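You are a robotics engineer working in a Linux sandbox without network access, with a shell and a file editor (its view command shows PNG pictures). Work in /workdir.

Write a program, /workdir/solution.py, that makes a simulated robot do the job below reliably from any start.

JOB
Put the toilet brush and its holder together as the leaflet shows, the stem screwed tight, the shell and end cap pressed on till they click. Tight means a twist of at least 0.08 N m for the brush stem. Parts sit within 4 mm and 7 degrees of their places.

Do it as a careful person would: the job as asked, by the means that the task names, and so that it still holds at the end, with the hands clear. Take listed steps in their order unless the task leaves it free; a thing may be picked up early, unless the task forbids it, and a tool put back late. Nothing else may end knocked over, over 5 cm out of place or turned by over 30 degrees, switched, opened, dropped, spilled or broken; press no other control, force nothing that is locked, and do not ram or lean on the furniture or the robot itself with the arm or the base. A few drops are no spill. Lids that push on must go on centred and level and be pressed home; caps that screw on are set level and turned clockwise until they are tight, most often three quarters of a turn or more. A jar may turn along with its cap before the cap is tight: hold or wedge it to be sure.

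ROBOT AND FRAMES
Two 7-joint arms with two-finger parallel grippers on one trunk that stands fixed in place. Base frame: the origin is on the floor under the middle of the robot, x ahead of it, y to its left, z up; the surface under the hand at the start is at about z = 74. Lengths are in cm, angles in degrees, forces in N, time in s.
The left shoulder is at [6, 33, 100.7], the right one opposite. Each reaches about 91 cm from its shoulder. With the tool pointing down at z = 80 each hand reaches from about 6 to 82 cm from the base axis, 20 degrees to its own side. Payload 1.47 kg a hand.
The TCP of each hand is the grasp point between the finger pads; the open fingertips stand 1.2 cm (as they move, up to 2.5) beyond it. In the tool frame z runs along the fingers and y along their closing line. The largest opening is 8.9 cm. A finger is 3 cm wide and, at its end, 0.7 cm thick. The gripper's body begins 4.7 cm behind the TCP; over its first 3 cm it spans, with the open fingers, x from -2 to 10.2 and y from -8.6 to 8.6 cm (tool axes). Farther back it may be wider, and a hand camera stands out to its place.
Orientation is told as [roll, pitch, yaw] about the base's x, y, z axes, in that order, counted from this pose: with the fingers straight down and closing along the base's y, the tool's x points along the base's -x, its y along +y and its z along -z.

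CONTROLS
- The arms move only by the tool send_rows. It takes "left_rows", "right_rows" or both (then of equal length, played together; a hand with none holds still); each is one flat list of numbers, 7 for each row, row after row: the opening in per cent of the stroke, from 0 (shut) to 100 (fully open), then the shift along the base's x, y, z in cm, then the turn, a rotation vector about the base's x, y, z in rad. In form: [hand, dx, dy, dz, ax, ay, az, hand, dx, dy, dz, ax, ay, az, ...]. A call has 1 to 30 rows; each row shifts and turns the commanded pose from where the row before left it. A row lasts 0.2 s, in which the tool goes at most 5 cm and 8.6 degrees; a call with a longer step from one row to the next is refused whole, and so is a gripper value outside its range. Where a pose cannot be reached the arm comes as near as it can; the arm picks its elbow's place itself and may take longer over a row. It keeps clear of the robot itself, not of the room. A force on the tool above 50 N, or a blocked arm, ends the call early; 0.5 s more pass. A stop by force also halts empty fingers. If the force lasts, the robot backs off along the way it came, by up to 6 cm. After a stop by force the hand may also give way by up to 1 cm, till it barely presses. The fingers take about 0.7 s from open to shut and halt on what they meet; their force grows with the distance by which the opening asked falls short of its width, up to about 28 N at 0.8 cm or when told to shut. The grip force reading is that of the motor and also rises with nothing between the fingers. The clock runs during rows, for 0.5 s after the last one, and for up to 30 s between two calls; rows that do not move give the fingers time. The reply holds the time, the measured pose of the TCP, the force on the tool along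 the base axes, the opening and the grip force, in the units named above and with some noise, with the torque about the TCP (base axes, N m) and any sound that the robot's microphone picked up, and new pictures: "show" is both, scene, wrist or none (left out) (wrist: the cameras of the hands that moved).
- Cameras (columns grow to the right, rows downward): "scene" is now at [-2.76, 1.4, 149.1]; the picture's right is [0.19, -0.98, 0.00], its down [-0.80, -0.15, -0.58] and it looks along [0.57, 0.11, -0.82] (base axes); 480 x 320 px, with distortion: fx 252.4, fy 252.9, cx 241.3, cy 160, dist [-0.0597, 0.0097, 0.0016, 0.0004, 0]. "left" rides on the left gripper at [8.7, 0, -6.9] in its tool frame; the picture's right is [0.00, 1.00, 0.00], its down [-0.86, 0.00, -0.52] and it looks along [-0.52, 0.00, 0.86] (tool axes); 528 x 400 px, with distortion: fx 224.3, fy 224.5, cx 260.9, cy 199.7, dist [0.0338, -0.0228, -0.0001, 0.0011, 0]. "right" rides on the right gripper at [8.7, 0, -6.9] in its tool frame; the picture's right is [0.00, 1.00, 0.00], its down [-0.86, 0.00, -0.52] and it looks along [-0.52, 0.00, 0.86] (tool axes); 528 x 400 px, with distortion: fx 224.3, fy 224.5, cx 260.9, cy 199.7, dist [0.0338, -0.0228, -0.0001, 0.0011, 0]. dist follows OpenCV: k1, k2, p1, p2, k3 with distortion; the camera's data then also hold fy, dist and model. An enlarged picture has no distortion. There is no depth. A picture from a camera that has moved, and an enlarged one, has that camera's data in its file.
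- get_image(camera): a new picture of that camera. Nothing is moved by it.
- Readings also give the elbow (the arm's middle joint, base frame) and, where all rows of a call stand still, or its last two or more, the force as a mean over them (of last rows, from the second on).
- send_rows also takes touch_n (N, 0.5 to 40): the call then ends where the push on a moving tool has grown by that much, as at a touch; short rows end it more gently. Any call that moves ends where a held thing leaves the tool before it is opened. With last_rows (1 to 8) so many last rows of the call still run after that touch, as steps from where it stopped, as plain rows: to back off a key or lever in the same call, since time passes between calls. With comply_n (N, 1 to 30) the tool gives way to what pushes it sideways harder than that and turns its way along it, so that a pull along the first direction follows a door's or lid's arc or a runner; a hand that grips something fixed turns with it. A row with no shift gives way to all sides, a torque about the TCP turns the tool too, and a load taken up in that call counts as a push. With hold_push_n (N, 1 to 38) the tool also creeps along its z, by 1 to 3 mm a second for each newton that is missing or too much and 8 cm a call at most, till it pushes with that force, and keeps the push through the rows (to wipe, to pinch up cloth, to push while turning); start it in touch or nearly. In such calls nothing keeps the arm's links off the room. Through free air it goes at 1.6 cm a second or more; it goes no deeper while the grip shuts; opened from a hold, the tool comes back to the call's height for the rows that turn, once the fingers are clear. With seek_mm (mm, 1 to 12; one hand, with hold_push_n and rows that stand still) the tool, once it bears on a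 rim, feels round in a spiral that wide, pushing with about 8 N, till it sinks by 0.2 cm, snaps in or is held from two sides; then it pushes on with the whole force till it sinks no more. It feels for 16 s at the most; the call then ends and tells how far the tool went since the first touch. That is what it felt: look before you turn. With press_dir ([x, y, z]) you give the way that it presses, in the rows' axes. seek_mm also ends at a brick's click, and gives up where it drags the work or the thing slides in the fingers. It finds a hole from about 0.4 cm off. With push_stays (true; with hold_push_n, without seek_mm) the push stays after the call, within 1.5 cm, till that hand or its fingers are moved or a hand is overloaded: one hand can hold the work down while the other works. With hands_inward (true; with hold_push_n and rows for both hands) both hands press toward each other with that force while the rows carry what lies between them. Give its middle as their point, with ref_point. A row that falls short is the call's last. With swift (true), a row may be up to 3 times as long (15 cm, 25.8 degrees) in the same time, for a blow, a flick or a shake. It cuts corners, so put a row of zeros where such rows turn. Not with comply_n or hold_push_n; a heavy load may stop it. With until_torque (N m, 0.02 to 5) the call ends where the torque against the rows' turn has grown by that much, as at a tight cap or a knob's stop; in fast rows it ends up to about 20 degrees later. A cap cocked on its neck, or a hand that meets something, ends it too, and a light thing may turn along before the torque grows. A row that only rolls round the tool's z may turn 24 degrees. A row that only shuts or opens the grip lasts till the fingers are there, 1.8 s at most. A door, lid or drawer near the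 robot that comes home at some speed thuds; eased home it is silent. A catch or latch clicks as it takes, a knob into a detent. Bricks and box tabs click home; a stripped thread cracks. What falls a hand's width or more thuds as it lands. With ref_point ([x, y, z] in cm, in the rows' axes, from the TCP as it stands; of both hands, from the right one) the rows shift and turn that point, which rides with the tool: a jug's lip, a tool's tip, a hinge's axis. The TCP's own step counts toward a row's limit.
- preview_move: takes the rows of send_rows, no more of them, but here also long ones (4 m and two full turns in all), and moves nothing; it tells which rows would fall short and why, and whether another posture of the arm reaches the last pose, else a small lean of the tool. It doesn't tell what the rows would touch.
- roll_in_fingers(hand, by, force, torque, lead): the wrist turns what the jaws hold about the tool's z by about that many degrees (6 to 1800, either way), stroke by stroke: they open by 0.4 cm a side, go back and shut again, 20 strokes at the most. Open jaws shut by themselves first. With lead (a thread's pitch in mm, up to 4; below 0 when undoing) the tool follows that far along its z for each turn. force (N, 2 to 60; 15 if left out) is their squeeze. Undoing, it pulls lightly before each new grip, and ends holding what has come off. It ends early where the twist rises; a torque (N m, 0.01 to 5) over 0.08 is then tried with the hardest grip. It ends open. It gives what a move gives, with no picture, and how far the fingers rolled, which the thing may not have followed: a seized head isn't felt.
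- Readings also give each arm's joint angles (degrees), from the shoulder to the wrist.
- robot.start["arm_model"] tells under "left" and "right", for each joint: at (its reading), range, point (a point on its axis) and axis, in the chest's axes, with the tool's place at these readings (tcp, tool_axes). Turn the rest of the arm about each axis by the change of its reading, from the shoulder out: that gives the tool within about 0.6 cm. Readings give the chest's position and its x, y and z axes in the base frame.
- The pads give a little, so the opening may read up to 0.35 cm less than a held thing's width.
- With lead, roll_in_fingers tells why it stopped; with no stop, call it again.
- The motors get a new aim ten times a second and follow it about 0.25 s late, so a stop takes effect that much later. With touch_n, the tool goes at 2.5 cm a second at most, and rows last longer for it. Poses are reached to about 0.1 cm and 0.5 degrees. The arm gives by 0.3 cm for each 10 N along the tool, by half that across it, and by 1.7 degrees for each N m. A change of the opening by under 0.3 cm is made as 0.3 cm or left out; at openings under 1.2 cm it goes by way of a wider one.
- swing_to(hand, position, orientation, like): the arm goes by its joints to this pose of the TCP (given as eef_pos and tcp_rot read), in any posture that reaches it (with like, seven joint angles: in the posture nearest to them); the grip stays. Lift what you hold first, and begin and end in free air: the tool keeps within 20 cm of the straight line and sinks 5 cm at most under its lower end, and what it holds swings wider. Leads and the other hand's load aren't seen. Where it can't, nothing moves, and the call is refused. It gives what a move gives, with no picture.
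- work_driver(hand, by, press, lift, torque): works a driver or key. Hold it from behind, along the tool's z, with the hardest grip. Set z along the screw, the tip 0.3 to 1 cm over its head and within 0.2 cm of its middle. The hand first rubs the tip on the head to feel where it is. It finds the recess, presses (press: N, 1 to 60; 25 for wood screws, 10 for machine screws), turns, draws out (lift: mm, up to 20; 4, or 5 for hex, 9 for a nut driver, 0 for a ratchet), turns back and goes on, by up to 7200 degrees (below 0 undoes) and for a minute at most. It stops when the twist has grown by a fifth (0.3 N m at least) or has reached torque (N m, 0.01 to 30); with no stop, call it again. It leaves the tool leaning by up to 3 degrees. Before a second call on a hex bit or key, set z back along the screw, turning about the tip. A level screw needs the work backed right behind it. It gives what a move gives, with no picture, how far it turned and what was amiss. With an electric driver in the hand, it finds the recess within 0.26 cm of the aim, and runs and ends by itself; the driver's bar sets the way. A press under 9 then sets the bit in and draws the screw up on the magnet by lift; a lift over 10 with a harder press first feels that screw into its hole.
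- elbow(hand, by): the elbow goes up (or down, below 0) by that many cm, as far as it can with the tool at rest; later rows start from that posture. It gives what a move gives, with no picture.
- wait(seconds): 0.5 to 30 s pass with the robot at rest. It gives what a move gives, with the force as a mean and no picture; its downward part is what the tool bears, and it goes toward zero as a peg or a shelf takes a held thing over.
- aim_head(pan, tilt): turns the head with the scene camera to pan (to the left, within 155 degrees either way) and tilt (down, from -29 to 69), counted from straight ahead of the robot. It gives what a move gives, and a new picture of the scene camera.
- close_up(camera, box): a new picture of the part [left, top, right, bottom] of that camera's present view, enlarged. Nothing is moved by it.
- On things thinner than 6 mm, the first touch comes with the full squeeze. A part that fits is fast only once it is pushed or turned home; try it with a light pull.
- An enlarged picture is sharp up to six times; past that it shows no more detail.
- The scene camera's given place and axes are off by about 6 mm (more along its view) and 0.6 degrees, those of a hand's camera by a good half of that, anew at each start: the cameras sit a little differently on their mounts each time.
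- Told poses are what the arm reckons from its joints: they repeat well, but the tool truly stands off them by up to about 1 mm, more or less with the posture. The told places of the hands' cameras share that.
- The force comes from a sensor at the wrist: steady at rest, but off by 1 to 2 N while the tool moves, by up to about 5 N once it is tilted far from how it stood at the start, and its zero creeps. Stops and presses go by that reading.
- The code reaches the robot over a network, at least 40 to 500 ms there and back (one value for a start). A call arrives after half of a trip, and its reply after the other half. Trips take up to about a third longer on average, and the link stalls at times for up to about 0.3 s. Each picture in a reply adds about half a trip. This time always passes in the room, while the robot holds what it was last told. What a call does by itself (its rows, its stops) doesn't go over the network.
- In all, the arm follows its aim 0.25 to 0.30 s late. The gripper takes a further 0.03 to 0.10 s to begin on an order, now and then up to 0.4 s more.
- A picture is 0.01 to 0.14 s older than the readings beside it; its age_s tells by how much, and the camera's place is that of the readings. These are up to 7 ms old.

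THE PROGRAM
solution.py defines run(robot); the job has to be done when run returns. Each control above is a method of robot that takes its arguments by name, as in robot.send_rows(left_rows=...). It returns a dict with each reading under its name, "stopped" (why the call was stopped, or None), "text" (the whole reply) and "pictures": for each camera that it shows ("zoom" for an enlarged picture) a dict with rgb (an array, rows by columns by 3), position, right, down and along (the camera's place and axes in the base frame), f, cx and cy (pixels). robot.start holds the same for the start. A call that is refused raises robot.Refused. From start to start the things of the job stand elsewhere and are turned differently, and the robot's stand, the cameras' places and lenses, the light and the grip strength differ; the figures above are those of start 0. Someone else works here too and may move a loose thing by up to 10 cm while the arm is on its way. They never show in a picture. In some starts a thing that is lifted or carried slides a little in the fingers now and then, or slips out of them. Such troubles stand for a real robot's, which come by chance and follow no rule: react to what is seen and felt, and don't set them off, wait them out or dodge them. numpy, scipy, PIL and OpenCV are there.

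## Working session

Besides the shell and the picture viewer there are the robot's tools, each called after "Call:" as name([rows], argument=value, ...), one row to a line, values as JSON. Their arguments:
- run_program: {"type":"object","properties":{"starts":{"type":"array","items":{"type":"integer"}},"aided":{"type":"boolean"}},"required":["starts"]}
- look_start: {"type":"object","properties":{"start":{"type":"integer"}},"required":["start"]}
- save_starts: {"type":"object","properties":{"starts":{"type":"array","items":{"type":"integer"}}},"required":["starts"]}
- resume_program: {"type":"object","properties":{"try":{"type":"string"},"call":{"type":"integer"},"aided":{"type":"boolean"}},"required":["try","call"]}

Start 0 reads:
time_s: 0.0
left_eef_pos: [43.15, 16.77, 100.7]
left_tcp_rot: [0.0, 0.1, -0.1]
left_ft_force: [0.0, 0.0, 0.0]
left_wrist_torque: [0.0, 0.0, 0.0]
left_opening: 8.89
left_grip_force: 0.0
left_joint angles: [39.1, -14.0, -14.1, 124.5, -3.6, 69.2, -153.3]
left_elbow: [5.1, 35.4, 130.4]
right_eef_pos: [53.81, -24.45, 98.27]
right_tcp_rot: [0.0, 0.0, 0.3]
right_ft_force: [0.0, 0.0, 0.0]
right_wrist_torque: [0.0, 0.0, 0.0]
right_opening: 8.89
right_grip_force: 0.1
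right_joint angles: [-68.5, 25.3, 89.7, 110.3, -26.8, 71.6, -150.0]
right_elbow: [15.49, -42.7, 127.18]
chest position: [-0.02, -0.01, 100.71]
chest axes: [[1.0, 0.0004, 0.0], [-0.0004, 1.0, 0.0], [0.0, 0.0, 1.0]]
head pan, tilt: [10.7, 54.9]
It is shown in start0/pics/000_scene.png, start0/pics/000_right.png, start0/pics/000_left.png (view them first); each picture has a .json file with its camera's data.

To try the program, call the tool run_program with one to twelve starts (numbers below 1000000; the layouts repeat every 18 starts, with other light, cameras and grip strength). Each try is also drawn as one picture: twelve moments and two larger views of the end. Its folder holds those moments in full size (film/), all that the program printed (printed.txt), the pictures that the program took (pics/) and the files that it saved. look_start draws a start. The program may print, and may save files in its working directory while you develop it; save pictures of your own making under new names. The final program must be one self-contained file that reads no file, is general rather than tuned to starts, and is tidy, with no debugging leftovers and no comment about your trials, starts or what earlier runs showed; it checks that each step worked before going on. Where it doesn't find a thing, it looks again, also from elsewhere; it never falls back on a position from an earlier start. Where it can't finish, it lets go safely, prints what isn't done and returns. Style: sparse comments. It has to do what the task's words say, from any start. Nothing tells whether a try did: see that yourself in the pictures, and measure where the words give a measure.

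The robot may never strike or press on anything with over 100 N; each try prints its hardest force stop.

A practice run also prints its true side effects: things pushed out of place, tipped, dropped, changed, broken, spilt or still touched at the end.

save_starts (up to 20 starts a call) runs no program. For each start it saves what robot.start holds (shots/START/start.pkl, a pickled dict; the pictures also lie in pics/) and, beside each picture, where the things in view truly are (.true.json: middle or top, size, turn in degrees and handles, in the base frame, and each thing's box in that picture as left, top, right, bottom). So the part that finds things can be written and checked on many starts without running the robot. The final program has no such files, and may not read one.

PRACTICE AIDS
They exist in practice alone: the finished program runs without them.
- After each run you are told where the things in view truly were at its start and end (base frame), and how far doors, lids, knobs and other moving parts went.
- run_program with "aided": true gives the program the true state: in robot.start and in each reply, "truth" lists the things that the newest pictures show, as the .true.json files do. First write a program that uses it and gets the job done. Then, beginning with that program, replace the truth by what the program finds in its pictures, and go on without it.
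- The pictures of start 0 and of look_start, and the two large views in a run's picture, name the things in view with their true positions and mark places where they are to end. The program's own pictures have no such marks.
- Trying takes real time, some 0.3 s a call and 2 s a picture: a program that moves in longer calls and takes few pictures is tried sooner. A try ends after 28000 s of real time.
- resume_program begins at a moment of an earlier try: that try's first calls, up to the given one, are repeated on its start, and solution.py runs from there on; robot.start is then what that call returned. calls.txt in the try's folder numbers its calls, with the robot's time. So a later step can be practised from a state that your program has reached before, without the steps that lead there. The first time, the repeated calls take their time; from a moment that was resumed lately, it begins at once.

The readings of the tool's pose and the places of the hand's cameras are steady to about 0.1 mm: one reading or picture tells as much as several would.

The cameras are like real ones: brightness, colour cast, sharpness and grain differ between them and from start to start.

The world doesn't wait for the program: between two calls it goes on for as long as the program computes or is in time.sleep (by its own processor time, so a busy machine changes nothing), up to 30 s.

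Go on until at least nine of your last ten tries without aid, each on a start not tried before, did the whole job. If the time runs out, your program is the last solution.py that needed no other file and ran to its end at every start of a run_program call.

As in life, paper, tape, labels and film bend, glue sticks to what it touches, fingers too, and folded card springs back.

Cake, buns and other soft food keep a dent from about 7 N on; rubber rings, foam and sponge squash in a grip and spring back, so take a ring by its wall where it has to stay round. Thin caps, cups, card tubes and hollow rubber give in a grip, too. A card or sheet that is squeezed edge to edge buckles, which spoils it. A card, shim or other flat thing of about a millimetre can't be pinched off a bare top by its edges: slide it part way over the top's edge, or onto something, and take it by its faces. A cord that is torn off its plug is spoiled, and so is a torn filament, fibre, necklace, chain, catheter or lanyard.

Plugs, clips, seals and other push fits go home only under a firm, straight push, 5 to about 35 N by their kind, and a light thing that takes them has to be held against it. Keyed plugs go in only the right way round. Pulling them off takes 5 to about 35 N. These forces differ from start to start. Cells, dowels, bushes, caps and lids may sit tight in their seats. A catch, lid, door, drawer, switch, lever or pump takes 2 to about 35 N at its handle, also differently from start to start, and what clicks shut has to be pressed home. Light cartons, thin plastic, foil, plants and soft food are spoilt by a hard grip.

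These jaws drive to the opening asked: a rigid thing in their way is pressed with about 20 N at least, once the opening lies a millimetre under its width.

```bash
cd /workdir; ls -laR . | head -50; cat start0/pics/*.json; nproc; free -g
```

```text
.:
total 16
drwxr-xr-x  4 agent agent 4096 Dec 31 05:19 .
drwxr-xr-x 22 root  root  4096 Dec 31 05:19 ..
drwxr-xr-x  2 agent agent 4096 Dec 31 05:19 pics
drwxr-xr-x  3 agent agent 4096 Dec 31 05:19 start0

./pics:
total 8
drwxr-xr-x 2 agent agent 4096 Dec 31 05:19 .
drwxr-xr-x 4 agent agent 4096 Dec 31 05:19 ..

./start0:
total 12
drwxr-xr-x 3 agent agent 4096 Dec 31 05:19 .
drwxr-xr-x 4 agent agent 4096 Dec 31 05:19 ..
drwxr-xr-x 2 agent agent 4096 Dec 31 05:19 pics

./start0/pics:
total 844
drwxr-xr-x 2 agent agent   4096 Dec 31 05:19 .
drwxr-xr-x 3 agent agent   4096 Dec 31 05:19 ..
-rw-r--r-- 1 agent agent    269 Jan  1  1970 000_left.json
-rw-r--r-- 1 agent agent 304917 Jan  1  1970 000_left.png
-rw-r--r-- 1 agent agent    274 Jan  1  1970 000_right.json
-rw-r--r-- 1 agent agent 259539 Jan  1  1970 000_right.png
-rw-r--r-- 1 agent agent    270 Jan  1  1970 000_scene.json
-rw-r--r-- 1 agent agent 272265 Jan  1  1970 000_scene.png
{"position": [34.37, 16.85, 107.69], "right": [0.0, 1.0, 0.0003], "down": [0.8557, -0.0001, 0.5175], "along": [0.5175, 0.0003, -0.8557], "f": 224.3, "cx": 260.9, "cy": 199.7, "fy": 224.5, "dist": [0.0338, -0.0228, -0.0001, 0.0011, 0], "model": "radial", "age_s": 0.033}{"position": [45.14, -24.43, 105.15], "right": [-0.0058, 1.0, -0.0009], "down": [0.8547, 0.0054, 0.5192], "along": [0.5192, 0.0023, -0.8547], "f": 224.3, "cx": 260.9, "cy": 199.7, "fy": 224.5, "dist": [0.0338, -0.0228, -0.0001, 0.0011, 0], "model": "radial", "age_s": 0.025}{"position": [-2.76, 1.4, 149.1], "right": [0.1858, -0.9826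, 0.0], "down": [-0.8035, -0.1519, -0.5756], "along": [0.5656, 0.107, -0.8177], "f": 252.4, "cx": 241.3, "cy": 160.0, "fy": 252.9, "dist": [-0.0597, 0.0097, 0.0016, 0.0004, 0], "model": "radial", "age_s": 0.029}2
               total        used        free      shared  buff/cache   available
Mem:               3           0           3           0           0           3
Swap:              0           0           0
```

View /workdir/start0/pics/000_scene.png

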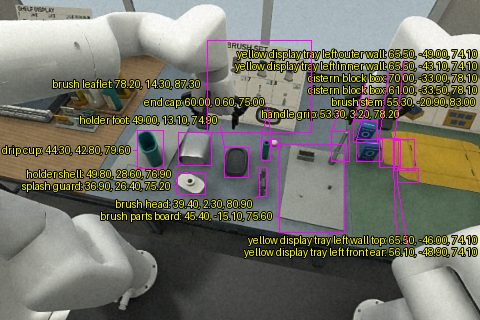

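View /workdir/start0/pics/000_right.png

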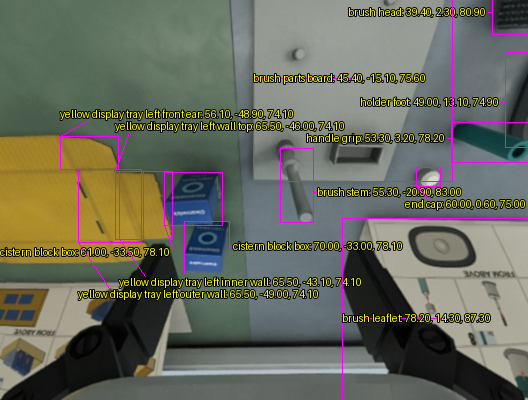

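View /workdir/start0/pics/000_left.png

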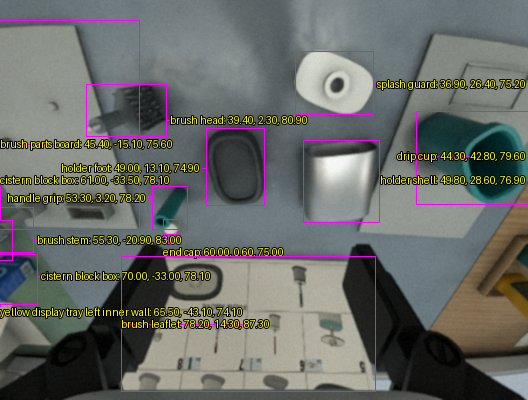

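```bash
cd /workdir; cat > solution.py <<'E'
from PIL import Image
import numpy as np
def run(robot):
    s=robot.start
    print({k:v for k,v in s.items() if k not in('pictures',)})
    print({c:{k:v for k,v in p.items() if k!='rgb'} for c,p in s['pictures'].items()})
    r=robot.send_rows(left_rows=[100,-2,4,0,0,0,0]*8,show='both')
    print(r['text'])
    for i,b in enumerate([[200,35,320,140],[205,38,262,90],[255,38,315,90],[205,85,262,137],[255,85,315,137],[130,120,220,200],[210,125,300,205],[270,110,370,240]]):
        r=robot.close_up(camera='scene',box=b)
        print(r['text'],{k:v for k,v in r['pictures']['zoom'].items() if k!='rgb'},r['pictures']['zoom']['rgb'].shape)
E
```

```text
(no output)
```

Call:
run_program(starts=[0], aided=true)

```text
start 0: the program ran to its end; ended at 4 s after 9 calls; force stops 0; side effects: none; picture: runs/001_start0/film.png
truly, at the start (base frame, cm): holder foot middle [49.0, 13.1, 74.9], turned -173.0 degrees; drip cup middle [44.3, 42.8, 79.6], turned -140.0 degrees; brush head middle [39.4, 2.3, 80.9], turned 11.0 degrees; splash guard middle [36.9, 26.4, 75.2], turned -109.0 degrees; handle grip middle [53.3, 3.2, 78.2], turned 65.0 degrees; holder shell middle [49.8, 28.6, 76.9], turned 97.0 degrees; brush stem middle [55.3, -20.9, 83.0], turned -92.0 degrees; end cap middle [60.0, 0.6, 75.0], turned -93.0 degrees; cistern block box middle [61.0, -33.5, 78.1], turned -86.0 degrees; brush parts board middle [45.4, -15.1, 75.6], turned -92.0 degrees; cistern block box middle [70.0, -33.0, 78.1], turned -96.0 degrees; yellow display tray left inner wall middle [65.5, -43.1, 74.1], turned to 0.0 degrees (shut 90.0, open 0.0); yellow display tray left wall top middle [65.5, -46.0, 74.1], turned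 to 0.0 degrees (shut 90.0, open 0.0); yellow display tray left front ear middle [56.1, -48.9, 74.1], turned to 0.0 degrees (shut 90.0, open 0.0); yellow display tray left outer wall middle [65.5, -49.0, 74.1], turned to 0.0 degrees (shut 90.0, open 0.0); brush leaflet middle [78.2, 14.3, 87.3], turned -92.0 degrees
truly, at the end (base frame, cm): holder foot middle [49.0, 13.1, 74.9], turned -173.0 degrees; drip cup middle [44.3, 42.8, 79.6], turned -140.0 degrees; brush head middle [39.4, 2.3, 80.9], turned 11.0 degrees; splash guard middle [36.9, 26.4, 75.2], turned -109.0 degrees; handle grip middle [53.3, 3.2, 78.2], turned 65.0 degrees; holder shell middle [49.8, 28.6, 76.9], turned 97.0 degrees; brush stem middle [55.3, -20.9, 83.0], turned -92.0 degrees; end cap middle [60.0, 0.6, 75.0], turned -93.0 degrees; cistern block box middle [61.0, -33.5, 78.1], turned -86.0 degrees; brush parts board middle [45.4, -15.1, 75.6], turned -92.0 degrees; cistern block box middle [70.0, -33.0, 78.1], turned -96.0 degrees; yellow display tray left inner wall middle [65.5, -43.1, 74.1], turned to 0.0 degrees (shut 90.0, open 0.0); holder parts board middle [47.2, 46.2, 74.5], turned -94.0 degrees; yellow display tray left wall top middle [65.5, -46.0, 74.1], turned to 0.0 degrees (shut 90.0, open 0.0); yellow display tray left front ear middle [56.1, -48.9, 74.1], turned to 0.0 degrees (shut 90.0, open 0.0); yellow display tray left outer wall middle [65.5, -49.0, 74.1], turned to 0.0 degrees (shut 90.0, open 0.0)
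truly, parts that move: yellow display tray left inner wall turns from 90 (shut) to 0 (open) degrees: 0 at the start, 0 to 0 on the way, 0 at the end; yellow display tray left wall top turns from 90 (shut) to 0 (open) degrees: 0 at the start, 0 to 0 on the way, 0 at the end; yellow display tray left front ear turns from 90 (shut) to 0 (open) degrees: 0 at the start, 0 to 0 on the way, 0 at the end; yellow display tray left outer wall turns from 90 (shut) to 0 (open) degrees: 0 at the start, 0 to 0 on the way, 0 at the end
.0, -360.0]
chest position: [-0.02, -0.01, 100.71]
chest axes: [[1.0, 0.0, 0.0], [0.0, 1.0, 0.0], [0.0, 0.0, 1.0]]
head pan, tilt: [10.7, 54.9]
2.97 times; it has an f, cx and cy of its own {'position': array([ -2.77,   1.41, 149.1 ]), 'right': array([ 0.1854, -0.9827,  0.    ]), 'down': array([-0.8035, -0.1516, -0.5756]), 'along': array([ 0.5656,  0.1067, -0.8177]), 'f': 750.1, 'cx': 182.9, 'cy': 379.2, 'age_s': 0.034} (320, 480, 3)
5.97 times; it has an f, cx and cy of its own {'position': array([ -2.76,   1.41, 149.1 ]), 'right': array([ 0.1854, -0.9827,  0.    ]), 'down': array([-0.8036, -0.1516, -0.5756]), 'along': array([ 0.5656,  0.1067, -0.8177]), 'f': 1506.2, 'cx': 287.5, 'cy': 739.3, 'age_s': 0.035} (320, 480, 3)
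5.91 times; it has an f, cx and cy of its own {'position': array([ -2.76,   1.41, 149.1 ]), 'right': array([ 0.1854, -0.9827,  0.    ]), 'down': array([-0.8035, -0.1516, -0.5756]), 'along': array([ 0.5656,  0.1067, -0.8177]), 'f': 1491.8, 'cx': -22.9, 'cy': 735.3, 'age_s': 0.048} (320, 480, 3)
6.10 times; it has an f, cx and cy of its own {'position': array([ -2.76,   1.41, 149.1 ]), 'right': array([ 0.1854, -0.9827,  0.    ]), 'down': array([-0.8035, -0.1516, -0.5756]), 'along': array([ 0.5656,  0.1067, -0.8177]), 'f': 1538.6, 'cx': 288.1, 'cy': 460.1, 'age_s': 0.048} (320, 480, 3)
6.07 times; it has an f, cx and cy of its own {'position': array([ -2.76,   1.41, 149.1 ]), 'right': array([ 0.1854, -0.9827,  0.    ]), 'down': array([-0.8035, -0.1516, -0.5756]), 'along': array([ 0.5656,  0.1067, -0.8177]), 'f': 1531.0, 'cx': -27.7, 'cy': 459.3, 'age_s': 0.038} (320, 480, 3)
3.95 times; it has an f, cx and cy of its own {'position': array([ -2.76,   1.41, 149.1 ]), 'right': array([ 0.1854, -0.9827,  0.    ]), 'down': array([-0.8035, -0.1516, -0.5756]), 'along': array([ 0.5656,  0.1067, -0.8177]), 'f': 997.7, 'cx': 505.2, 'cy': 160.4, 'age_s': 0.028} (320, 480, 3)
3.99 times; it has an f, cx and cy of its own {'position': array([ -2.76,   1.41, 149.1 ]), 'right': array([ 0.1854, -0.9827,  0.    ]), 'down': array([-0.8035, -0.1516, -0.5756]), 'along': array([ 0.5656,  0.1067, -0.8177]), 'f': 1007.4, 'cx': 184.9, 'cy': 140.1, 'age_s': 0.028} (320, 480, 3)
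2.42 times; it has an f, cx and cy of its own {'position': array([ -2.76,   1.41, 149.1 ]), 'right': array([ 0.1854, -0.9827,  0.    ]), 'down': array([-0.8035, -0.1516, -0.5756]), 'along': array([ 0.5656,  0.1067, -0.8177]), 'f': 610.8, 'cx': 46.4, 'cy': 123.2, 'age_s': 0.052} (320, 480, 3)
```

Call:
save_starts(starts=[0,1,2,3,4,5,6,7,8,9,10,11,12,13,14,15,16,17])

```text
shots/0: start.pkl, pics/000_scene.true.json, pics/000_right.true.json, pics/000_left.true.json
shots/1: start.pkl, pics/000_scene.true.json, pics/000_right.true.json, pics/000_left.true.json
shots/2: start.pkl, pics/000_scene.true.json, pics/000_right.true.json, pics/000_left.true.json
shots/3: start.pkl, pics/000_scene.true.json, pics/000_right.true.json, pics/000_left.true.json
shots/4: start.pkl, pics/000_scene.true.json, pics/000_right.true.json, pics/000_left.true.json
shots/5: start.pkl, pics/000_scene.true.json, pics/000_right.true.json, pics/000_left.true.json
shots/6: start.pkl, pics/000_scene.true.json, pics/000_right.true.json, pics/000_left.true.json
shots/7: start.pkl, pics/000_scene.true.json, pics/000_right.true.json, pics/000_left.true.json
shots/8: start.pkl, pics/000_scene.true.json, pics/000_right.true.json, pics/000_left.true.json
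shots/9: start.pkl, pics/000_scene.true.json, pics/000_right.true.json, pics/000_left.true.json
shots/10: start.pkl, pics/000_scene.true.json, pics/000_right.true.json, pics/000_left.true.json
shots/11: start.pkl, pics/000_scene.true.json, pics/000_right.true.json, pics/000_left.true.json
shots/12: start.pkl, pics/000_scene.true.json, pics/000_right.true.json, pics/000_left.true.json
shots/13: start.pkl, pics/000_scene.true.json, pics/000_right.true.json, pics/000_left.true.json
shots/14: start.pkl, pics/000_scene.true.json, pics/000_right.true.json, pics/000_left.true.json
shots/15: start.pkl, pics/000_scene.true.json, pics/000_right.true.json, pics/000_left.true.json
shots/16: start.pkl, pics/000_scene.true.json, pics/000_right.true.json, pics/000_left.true.json
shots/17: start.pkl, pics/000_scene.true.json, pics/000_right.true.json, pics/000_left.true.json
```

```bash
cd /workdir; ls -R runs/001_start0; head -c 7000 runs/001_start0/printed.txt; cat runs/001_start0/calls.txt; cat shots/0/pics/000_scene.true.json; python -V; pip list 2>/dev/null; which gcc g++ cc clang
```

```text
runs/001_start0:
calls.txt
film
film.png
pics
printed.txt
solution.py

runs/001_start0/film:
00_0s.png
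01_0s.png
02_0s.png
03_3s.png
04_3s.png
05_3s.png
06_3s.png
07_3s.png
08_3s.png
09_4s.png
10_4s.png
11_4s.png

runs/001_start0/pics:
000_left.json
000_left.png
000_right.json
000_right.png
000_scene.json
000_scene.png
001_left.json
001_left.png
001_scene.json
001_scene.png
002_zoom.json
002_zoom.png
003_zoom.json
003_zoom.png
004_zoom.json
004_zoom.png
005_zoom.json
005_zoom.png
006_zoom.json
006_zoom.png
007_zoom.json
007_zoom.png
008_zoom.json
008_zoom.png
009_zoom.json
009_zoom.png
{'stopped': None, 'text': 'time_s: 0.0\nleft_eef_pos: [43.15, 16.77, 100.7]\nleft_tcp_rot: [0.0, 0.1, -0.1]\nleft_ft_force: [0.0, 0.0, 0.0]\nleft_wrist_torque: [0.0, 0.0, 0.0]\nleft_opening: 8.89\nleft_grip_force: 0.0\nleft_joint angles: [39.1, -14.0, -14.1, 124.5, -3.6, 69.2, -153.3]\nleft_elbow: [5.1, 35.4, 130.4]\nright_eef_pos: [53.81, -24.45, 98.27]\nright_tcp_rot: [0.0, 0.0, 0.3]\nright_ft_force: [0.0, 0.0, 0.0]\nright_wrist_torque: [0.0, 0.0, 0.0]\nright_opening: 8.89\nright_grip_force: 0.1\nright_joint angles: [-68.5, 25.3, 89.7, 110.3, -26.8, 71.6, -150.0]\nright_elbow: [15.49, -42.7, 127.18]\nchest position: [-0.02, -0.01, 100.71]\nchest axes: [[1.0, 0.0004, 0.0], [-0.0004, 1.0, 0.0], [0.0, 0.0, 1.0]]\nhead pan, tilt: [10.7, 54.9]', 'time_s': 0.0, 'left_eef_pos': [43.15, 16.77, 100.7], 'left_tcp_rot': [0.0, 0.1, -0.1], 'left_ft_force': [0.0, 0.0, 0.0], 'left_wrist_torque': [0.0, 0.0, 0.0], 'left_opening': 8.89, 'left_grip_force': 0.0, 'left_joint angles': [39.1, -14.0, -14.1, 124.5, -3.6, 69.2, -153.3], 'left_elbow': [5.1, 35.4, 130.4], 'right_eef_pos': [53.81, -24.45, 98.27], 'right_tcp_rot': [0.0, 0.0, 0.3], 'right_ft_force': [0.0, 0.0, 0.0], 'right_wrist_torque': [0.0, 0.0, 0.0], 'right_opening': 8.89, 'right_grip_force': 0.1, 'right_joint angles': [-68.5, 25.3, 89.7, 110.3, -26.8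, 71.6, -150.0], 'right_elbow': [15.49, -42.7, 127.18], 'chest position': [-0.02, -0.01, 100.71], 'chest axes': [[1.0, 0.0004, 0.0], [-0.0004, 1.0, 0.0], [0.0, 0.0, 1.0]], 'head pan, tilt': [10.7, 54.9], 'truth': [{'name': 'holder foot', 'centre': [49.0, 13.1, 74.9], 'size': [12.8, 8.6, 1.8], 'yaw': -173.0, 'tilt': 0, 'foot_top_z': [74.0, 75.8]}, {'name': 'drip cup', 'centre': [44.3, 42.8, 79.6], 'size': [10.0, 5.8, 9.7], 'yaw': -140.0, 'tilt': 0, 'foot_top_z': [74.8, 84.5]}, {'name': 'brush head', 'centre': [39.4, 2.3, 80.9], 'size': [5.1, 2.0, 13.9], 'yaw': 11.0, 'tilt': 0, 'foot_top_z': [74.0, 87.9]}, {'name': 'splash guard', 'centre': [36.9, 26.4, 75.2], 'size': [10.0, 5.8, 2.4], 'yaw': -109.0, 'tilt': 0, 'foot_top_z': [74.0, 76.4]}, {'name': 'handle grip', 'centre': [53.3, 3.2, 78.2], 'size': [2.4, 2.3, 8.5], 'yaw': 65.0, 'tilt': 0, 'foot_top_z': [74.0, 82.5]}, {'name': 'holder shell', 'centre': [49.8, 28.6, 76.9], 'size': [10.0, 5.8, 10.5], 'yaw': 97.0, 'tilt': 90, 'foot_top_z': [74.0, 79.8]}, {'name': 'brush stem', 'centre': [55.3, -20.9, 83.0], 'size': [2.2, 2.2, 16.5], 'yaw': -92.0, 'tilt': 0, 'foot_top_z': [74.8, 91.3]}, {'name': 'end cap', 'centre': [60.0, 0.6, 75.0], 'size': [2.5, 2.5, 2.0], 'yaw': -93.0, 'tilt': 0, 'foot_top_z': [74.0, 76.0]}, {'name': 'cistern block box', 'centre': [61.0, -33.5, 78.1], 'size': [5.4, 3.6, 8.2], 'yaw': -86.0, 'tilt': 0, 'foot_top_z': [74.0, 82.2]}, {'name': 'brush parts board', 'centre': [45.4, -15.1, 75.6], 'size': [20.0, 30.0, 3.3], 'yaw': -92.0, 'tilt': 0, 'foot_top_z': [74.0, 77.3]}, {'name': 'cistern block box', 'centre': [70.0, -33.0, 78.1], 'size': [5.4, 3.6, 8.2], 'yaw': -96.0, 'tilt': 0, 'foot_top_z': [74.0, 82.2]}, {'name': 'yellow display tray left inner wall', 'centre': [65.5, -43.1, 74.1], 'handles': [[65.5, -41.2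, 74.1]], 'moves': 'turns', 'axis': [1.0, 0.0, 0.0], 'pivot': [65.5, -45.7, 74.1], 'now': 0.0, 'shut_open': [90.0, 0.0]}, {'name': 'yellow display tray left wall top', 'centre': [65.5, -46.0, 74.1], 'moves': 'turns', 'axis': [1.0, 0.0, 0.0], 'pivot': [65.5, -46.3, 74.1], 'now': 0.0, 'shut_open': [90.0, 0.0]}, {'name': 'yellow display tray left front ear', 'centre': [56.1, -48.9, 74.1], 'handles': [[56.5, -46.3, 74.1]], 'moves': 'turns', 'axis': [1.0, 0.0, 0.0], 'pivot': [55.9, -52.0, 74.1], 'now': 0.0, 'shut_open': [90.0, 0.0]}, {'name': 'yellow display tray left outer wall', 'centre': [65.5, -49.0, 74.1], 'moves': 'turns', 'axis': [1.0, 0.0, 0.0], 'pivot': [65.5, -51.6, 74.1], 'now': 0.0, 'shut_open': [90.0, 0.0]}, {'name': 'brush leaflet', 'centre': [78.2, 14.3, 87.3], 'size': [42.0, 19.3, 26.5], 'yaw': -92.0, 'tilt': 0, 'foot_top_z': [74.0, 100.5]}], 'arm_model': {'left': {'at': [39.12, -14.04, -14.09, 124.53, -3.63, 69.23, -153.35], 'range': [[-175.0, 175.0], [-116.0, 118.0], [-175.0, 175.0], [-3.0, 181.0], [-175.0, 175.0], [-95.0, 178.0], [-175.0, 175.0]], 'point': [[6.0, 33.0, 0.0], [6.0, 33.0, 0.0], [0.49, 37.48, 28.43], [5.13, 35.36, 29.66], [36.39, 20.16, 24.69], [36.39, 20.16, 24.69], [43.17, 16.75, 14.98]], 'axis': [[0.0, 0.0, -1.0], [0.631, 0.7758, 0.0], [0.1882, -0.153, -0.9701], [0.4287, 0.9015, -0.0591], [-0.8346, 0.4203, 0.3561], [0.4498, 0.8931, 0.0001], [0.0013, -0.0008, 1.0]], 'slides': [False, False, False, False, False, False, False], 'tcp': [43.15, 16.77, 0.0], 'tool_axes': [[-1.0, 0.0013, 0.0013], [0.0013, 1.0, 0.0008], [-0.0013, 0.0008, -1.0]]}, 'right': {'at': [-68.46, 25.27, 89.69, 110.25, -26.78, 71.6, -150.04], 'range': [[-175.0, 175.0], [-116.0, 118.0], [-175.0, 175.0], [-3.0, 181.0], [-175.0, 175.0], [-95.0, 178.0], [-175.0, 175.0]], 'point':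 [[6.0, -33.0, 0.0], [6.0, -33.0, 0.0], [10.59, -44.63, 26.5], [15.48, -42.73, 26.48], [47.21, -28.29, 22.26], [47.21, -28.29, 22.26], [53.79, -24.47, 12.56]], 'axis': [[0.0, 0.0, 1.0], [0.9302, 0.3671, 0.0], [0.1567, -0.3971, 0.9043], [-0.3269, 0.8432, 0.4269], [0.8201, 0.4775, -0.3152], [-0.5034, 0.864, -0.0009], [0.0009, -0.0005, -1.0]], 'slides': [False, False, False, False, False, False, False], 'tcp': [53.8, -24.48, -2.42], 'tool_axes': [[-1.0, -0.0047, -0.0009], [-0.0047, 1.0, -0.0005], [0.0009, -0.0005, -1.0]]}}}
{'scene': {'position': array([ -2.76,   1.4 , 149.1 ]), 'right': array([ 0.1858, -0.9826,  0.    ]), 'down': array([-0.8035, -0.1519, -0.5756]), 'along': array([ 0.5656,  0.107 , -0.8177]), 'f': 252.4, 'cx': 241.3, 'cy': 160.0, 'fy': 252.9, 'dist': array([-0.0597,  0.0097,  0.0016,  0.0004,  0.    ]), 'model': 'radial', 'age_s': 0.029}, 'right': {'position': array([ 45.14, -24.43, 105.15]), 'right': array([-5.8e-03,  1.0e+00, -9.0e-04]), 'down': array([0.8547, 0.0054, 0.5192]), 'along': array([ 0.5192,  0.0023, -0.8547]), 'f': 224.3, 'cx': 260.9, 'cy': 199.7, 'fy': 224.5, 'dist': array([ 0.0338, -0.0228, -0.0001,  0.0011,  0.    ]), 'model': 'radial', 'age_s': 0.025}, 'left': {'position': array([ 34.37,  16.85, 107.69]), 'right': array([0.e+00, 1.e+00, 3.e-04]), 'down': array([ 8.557e-01, -1.000e-04,  5.175e-01]), 'along': array([ 5.175e-01,  3.000e-04, -8.557e-01]), 'f': 224.3, 'cx': 260.9, 'cy': 199.7, 'fy': 224.5, 'dist': array([ 0.0338, -0.0228, -0.0001,  0.0011,  0.    ]), 'model': 'radial', 'age_s': 0.033}}
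time_s: 3.0
left_eef_pos: [27.21, 48.72, 100.76]
left_tcp_rot: [0.1, 0.1, -0.1]
left_ft_force: [0.1, -0.2, 0.3]
left_wrist_torque: [0.02, 0.01, 0.0]
left_opening: 8.89
left_grip_force: 0.0
left_joint angles: [38.3, -73.1, -43.1, 141.9, -41.9, 101.7, -167.3]
left_elbow: [-12.9, 52.5, 112.92]
right_eef_pos: [53.82, -24.45, 98.28]
right_tcp_rot: [0.0, -0.1, 0.3]
right_ft_force: [0.0, 0.1, 0.0]
right_wrist_torque: [-0.03, -0.01, -0.01]
right_opening: 8.89
right_grip_force: 0.1
right_joint angles: [-68.4, 25.3, 89.7, 110.2, -1 3.0 s send_rows
2 3.2 s close_up
3 3.3 s close_up
4 3.4 s close_up
5 3.5 s close_up
6 3.5 s close_up
7 3.6 s close_up
8 3.7 s close_up
9 3.8 s close_up
{"time_s": 0.0, "things": [{"name": "holder foot", "centre": [49.0, 13.1, 74.9], "size": [12.8, 8.6, 1.8], "yaw": -173.0, "tilt": 0, "foot_top_z": [74.0, 75.8], "box": [224, 147, 248, 177]}, {"name": "drip cup", "centre": [44.3, 42.8, 79.6], "size": [10.0, 5.8, 9.7], "yaw": -140.0, "tilt": 0, "foot_top_z": [74.8, 84.5], "box": [137, 130, 163, 168]}, {"name": "brush head", "centre": [39.4, 2.3, 80.9], "size": [5.1, 2.0, 13.9], "yaw": 11.0, "tilt": 0, "foot_top_z": [74.0, 87.9], "box": [259, 167, 266, 196]}, {"name": "splash guard", "centre": [36.9, 26.4, 75.2], "size": [10.0, 5.8, 2.4], "yaw": -109.0, "tilt": 0, "foot_top_z": [74.0, 76.4], "box": [177, 173, 205, 194]}, {"name": "handle grip", "centre": [53.3, 3.2, 78.2], "size": [2.4, 2.3, 8.5], "yaw": 65.0, "tilt": 0, "foot_top_z": [74.0, 82.5], "box": [261, 140, 270, 160]}, {"name": "holder shell", "centre": [49.8, 28.6, 76.9], "size": [10.0, 5.8, 10.5], "yaw": 97.0, "tilt": 90, "foot_top_z": [74.0, 79.8], "box": [178, 132, 211, 165]}, {"name": "brush stem", "centre": [55.3, -20.9, 83.0], "size": [2.2, 2.2, 16.5], "yaw": -92.0, "tilt": 0, "foot_top_z":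 [74.8, 91.3], "box": [331, 131, 349, 161]}, {"name": "end cap", "centre": [60.0, 0.6, 75.0], "size": [2.5, 2.5, 2.0], "yaw": -93.0, "tilt": 0, "foot_top_z": [74.0, 76.0], "box": [271, 139, 278, 147]}, {"name": "cistern block box", "centre": [61.0, -33.5, 78.1], "size": [5.4, 3.6, 8.2], "yaw": -86.0, "tilt": 0, "foot_top_z": [74.0, 82.2], "box": [356, 139, 382, 161]}, {"name": "brush parts board", "centre": [45.4, -15.1, 75.6], "size": [20.0, 30.0, 3.3], "yaw": -92.0, "tilt": 0, "foot_top_z": [74.0, 77.3], "box": [279, 144, 344, 232]}, {"name": "cistern block box", "centre": [70.0, -33.0, 78.1], "size": [5.4, 3.6, 8.2], "yaw": -96.0, "tilt": 0, "foot_top_z": [74.0, 82.2], "box": [353, 120, 377, 142]}, {"name": "yellow display tray left inner wall", "centre": [65.5, -43.1, 74.1], "handles": [[65.5, -41.2, 74.1]], "moves": "turns", "axis": [1.0, 0.0, 0.0], "pivot": [65.5, -45.7, 74.1], "now": 0.0, "shut_open": [90.0, 0.0], "box": [379, 138, 398, 167]}, {"name": "yellow display tray left wall top", "centre": [65.5, -46.0, 74.1], "moves": "turns", "axis": [1.0, 0.0, 0.0], "pivot": [65.5, -46.3, 74.1], "now": 0.0, "shut_open": [90.0, 0.0], "box": [393, 140, 400, 167]}, {"name": "yellow display tray left front ear", "centre": [56.1, -48.9, 74.1], "handles": [[56.5, -46.3, 74.1]], "moves": "turns", "axis": [1.0, 0.0, 0.0], "pivot": [55.9, -52.0, 74.1], "now": 0.0, "shut_open": [90.0, 0.0], "box": [397, 168, 418, 182]}, {"name": "yellow display tray left outer wall", "centre": [65.5, -49.0, 74.1], "moves": "turns", "axis": [1.0, 0.0, 0.0], "pivot": [65.5, -51.6, 74.1], "now": 0.0, "shut_open": [90.0, 0.0], "box": [394, 139, 414, 170]}, {"name": "brush leaflet", "centre": [78.2, 14.3, 87.3], "size": [42.0, 19.3, 26.5], "yaw": -92.0, "tilt": 0, "foot_top_z": [74.0, 100.5], "box":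 [207, 40, 311, 132]}]}Python 3.13.15which: no gcc in (/usr/local/sbin:/usr/local/bin:/usr/sbin:/usr/bin:/sbin:/bin)
which: no g++ in (/usr/local/sbin:/usr/local/bin:/usr/sbin:/usr/bin:/sbin:/bin)
which: no cc in (/usr/local/sbin:/usr/local/bin:/usr/sbin:/usr/bin:/sbin:/bin)
which: no clang in (/usr/local/sbin:/usr/local/bin:/usr/sbin:/usr/bin:/sbin:/bin)
```

```bash
cd /workdir; cat > mont.py <<'E'
import sys
from PIL import Image, ImageDraw
def mont(out,files,cols=2,scale=1,label=True):
    ims=[Image.open(f).convert('RGB') for f in files]
    ims=[i.resize((int(i.width*scale),int(i.height*scale)),Image.LANCZOS) for i in ims]
    w=max(i.width for i in ims);h=max(i.height for i in ims)
    rows=(len(ims)+cols-1)//cols
    M=Image.new('RGB',(w*cols,h*rows))
    for k,i in enumerate(ims):
        if label: ImageDraw.Draw(i).text((2,2),files[k][-32:],fill=(255,255,0))
        M.paste(i,((k%cols)*w,(k//cols)*h))
    M.save(out)
if __name__=='__main__':
    mont(sys.argv[1],sys.argv[4:],int(sys.argv[2]),float(sys.argv[3]))
E
P=runs/001_start0/pics; python mont.py /tmp/a.png 2 2 $P/00[3-6]_zoom.png;  python mont.py /tmp/b.png 2 2 $P/00[2789]_zoom.png; python -c "
import numpy,scipy,cv2,PIL;print(numpy.__version__,scipy.__version__,cv2.__version__,PIL.__version__)
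import pkgutil;print([m.name for m in pkgutil.iter_modules() if 'site' in str(m.module_finder)])"
```

```text
2.3.5 1.16.1 4.12.0 12.3.0
['OpenGL', 'PIL', 'absl', 'etils', 'fsspec', 'glfw', 'importlib_resources', 'mujoco', 'numpy', 'scipy', 'typing_extensions', 'zipp']
```

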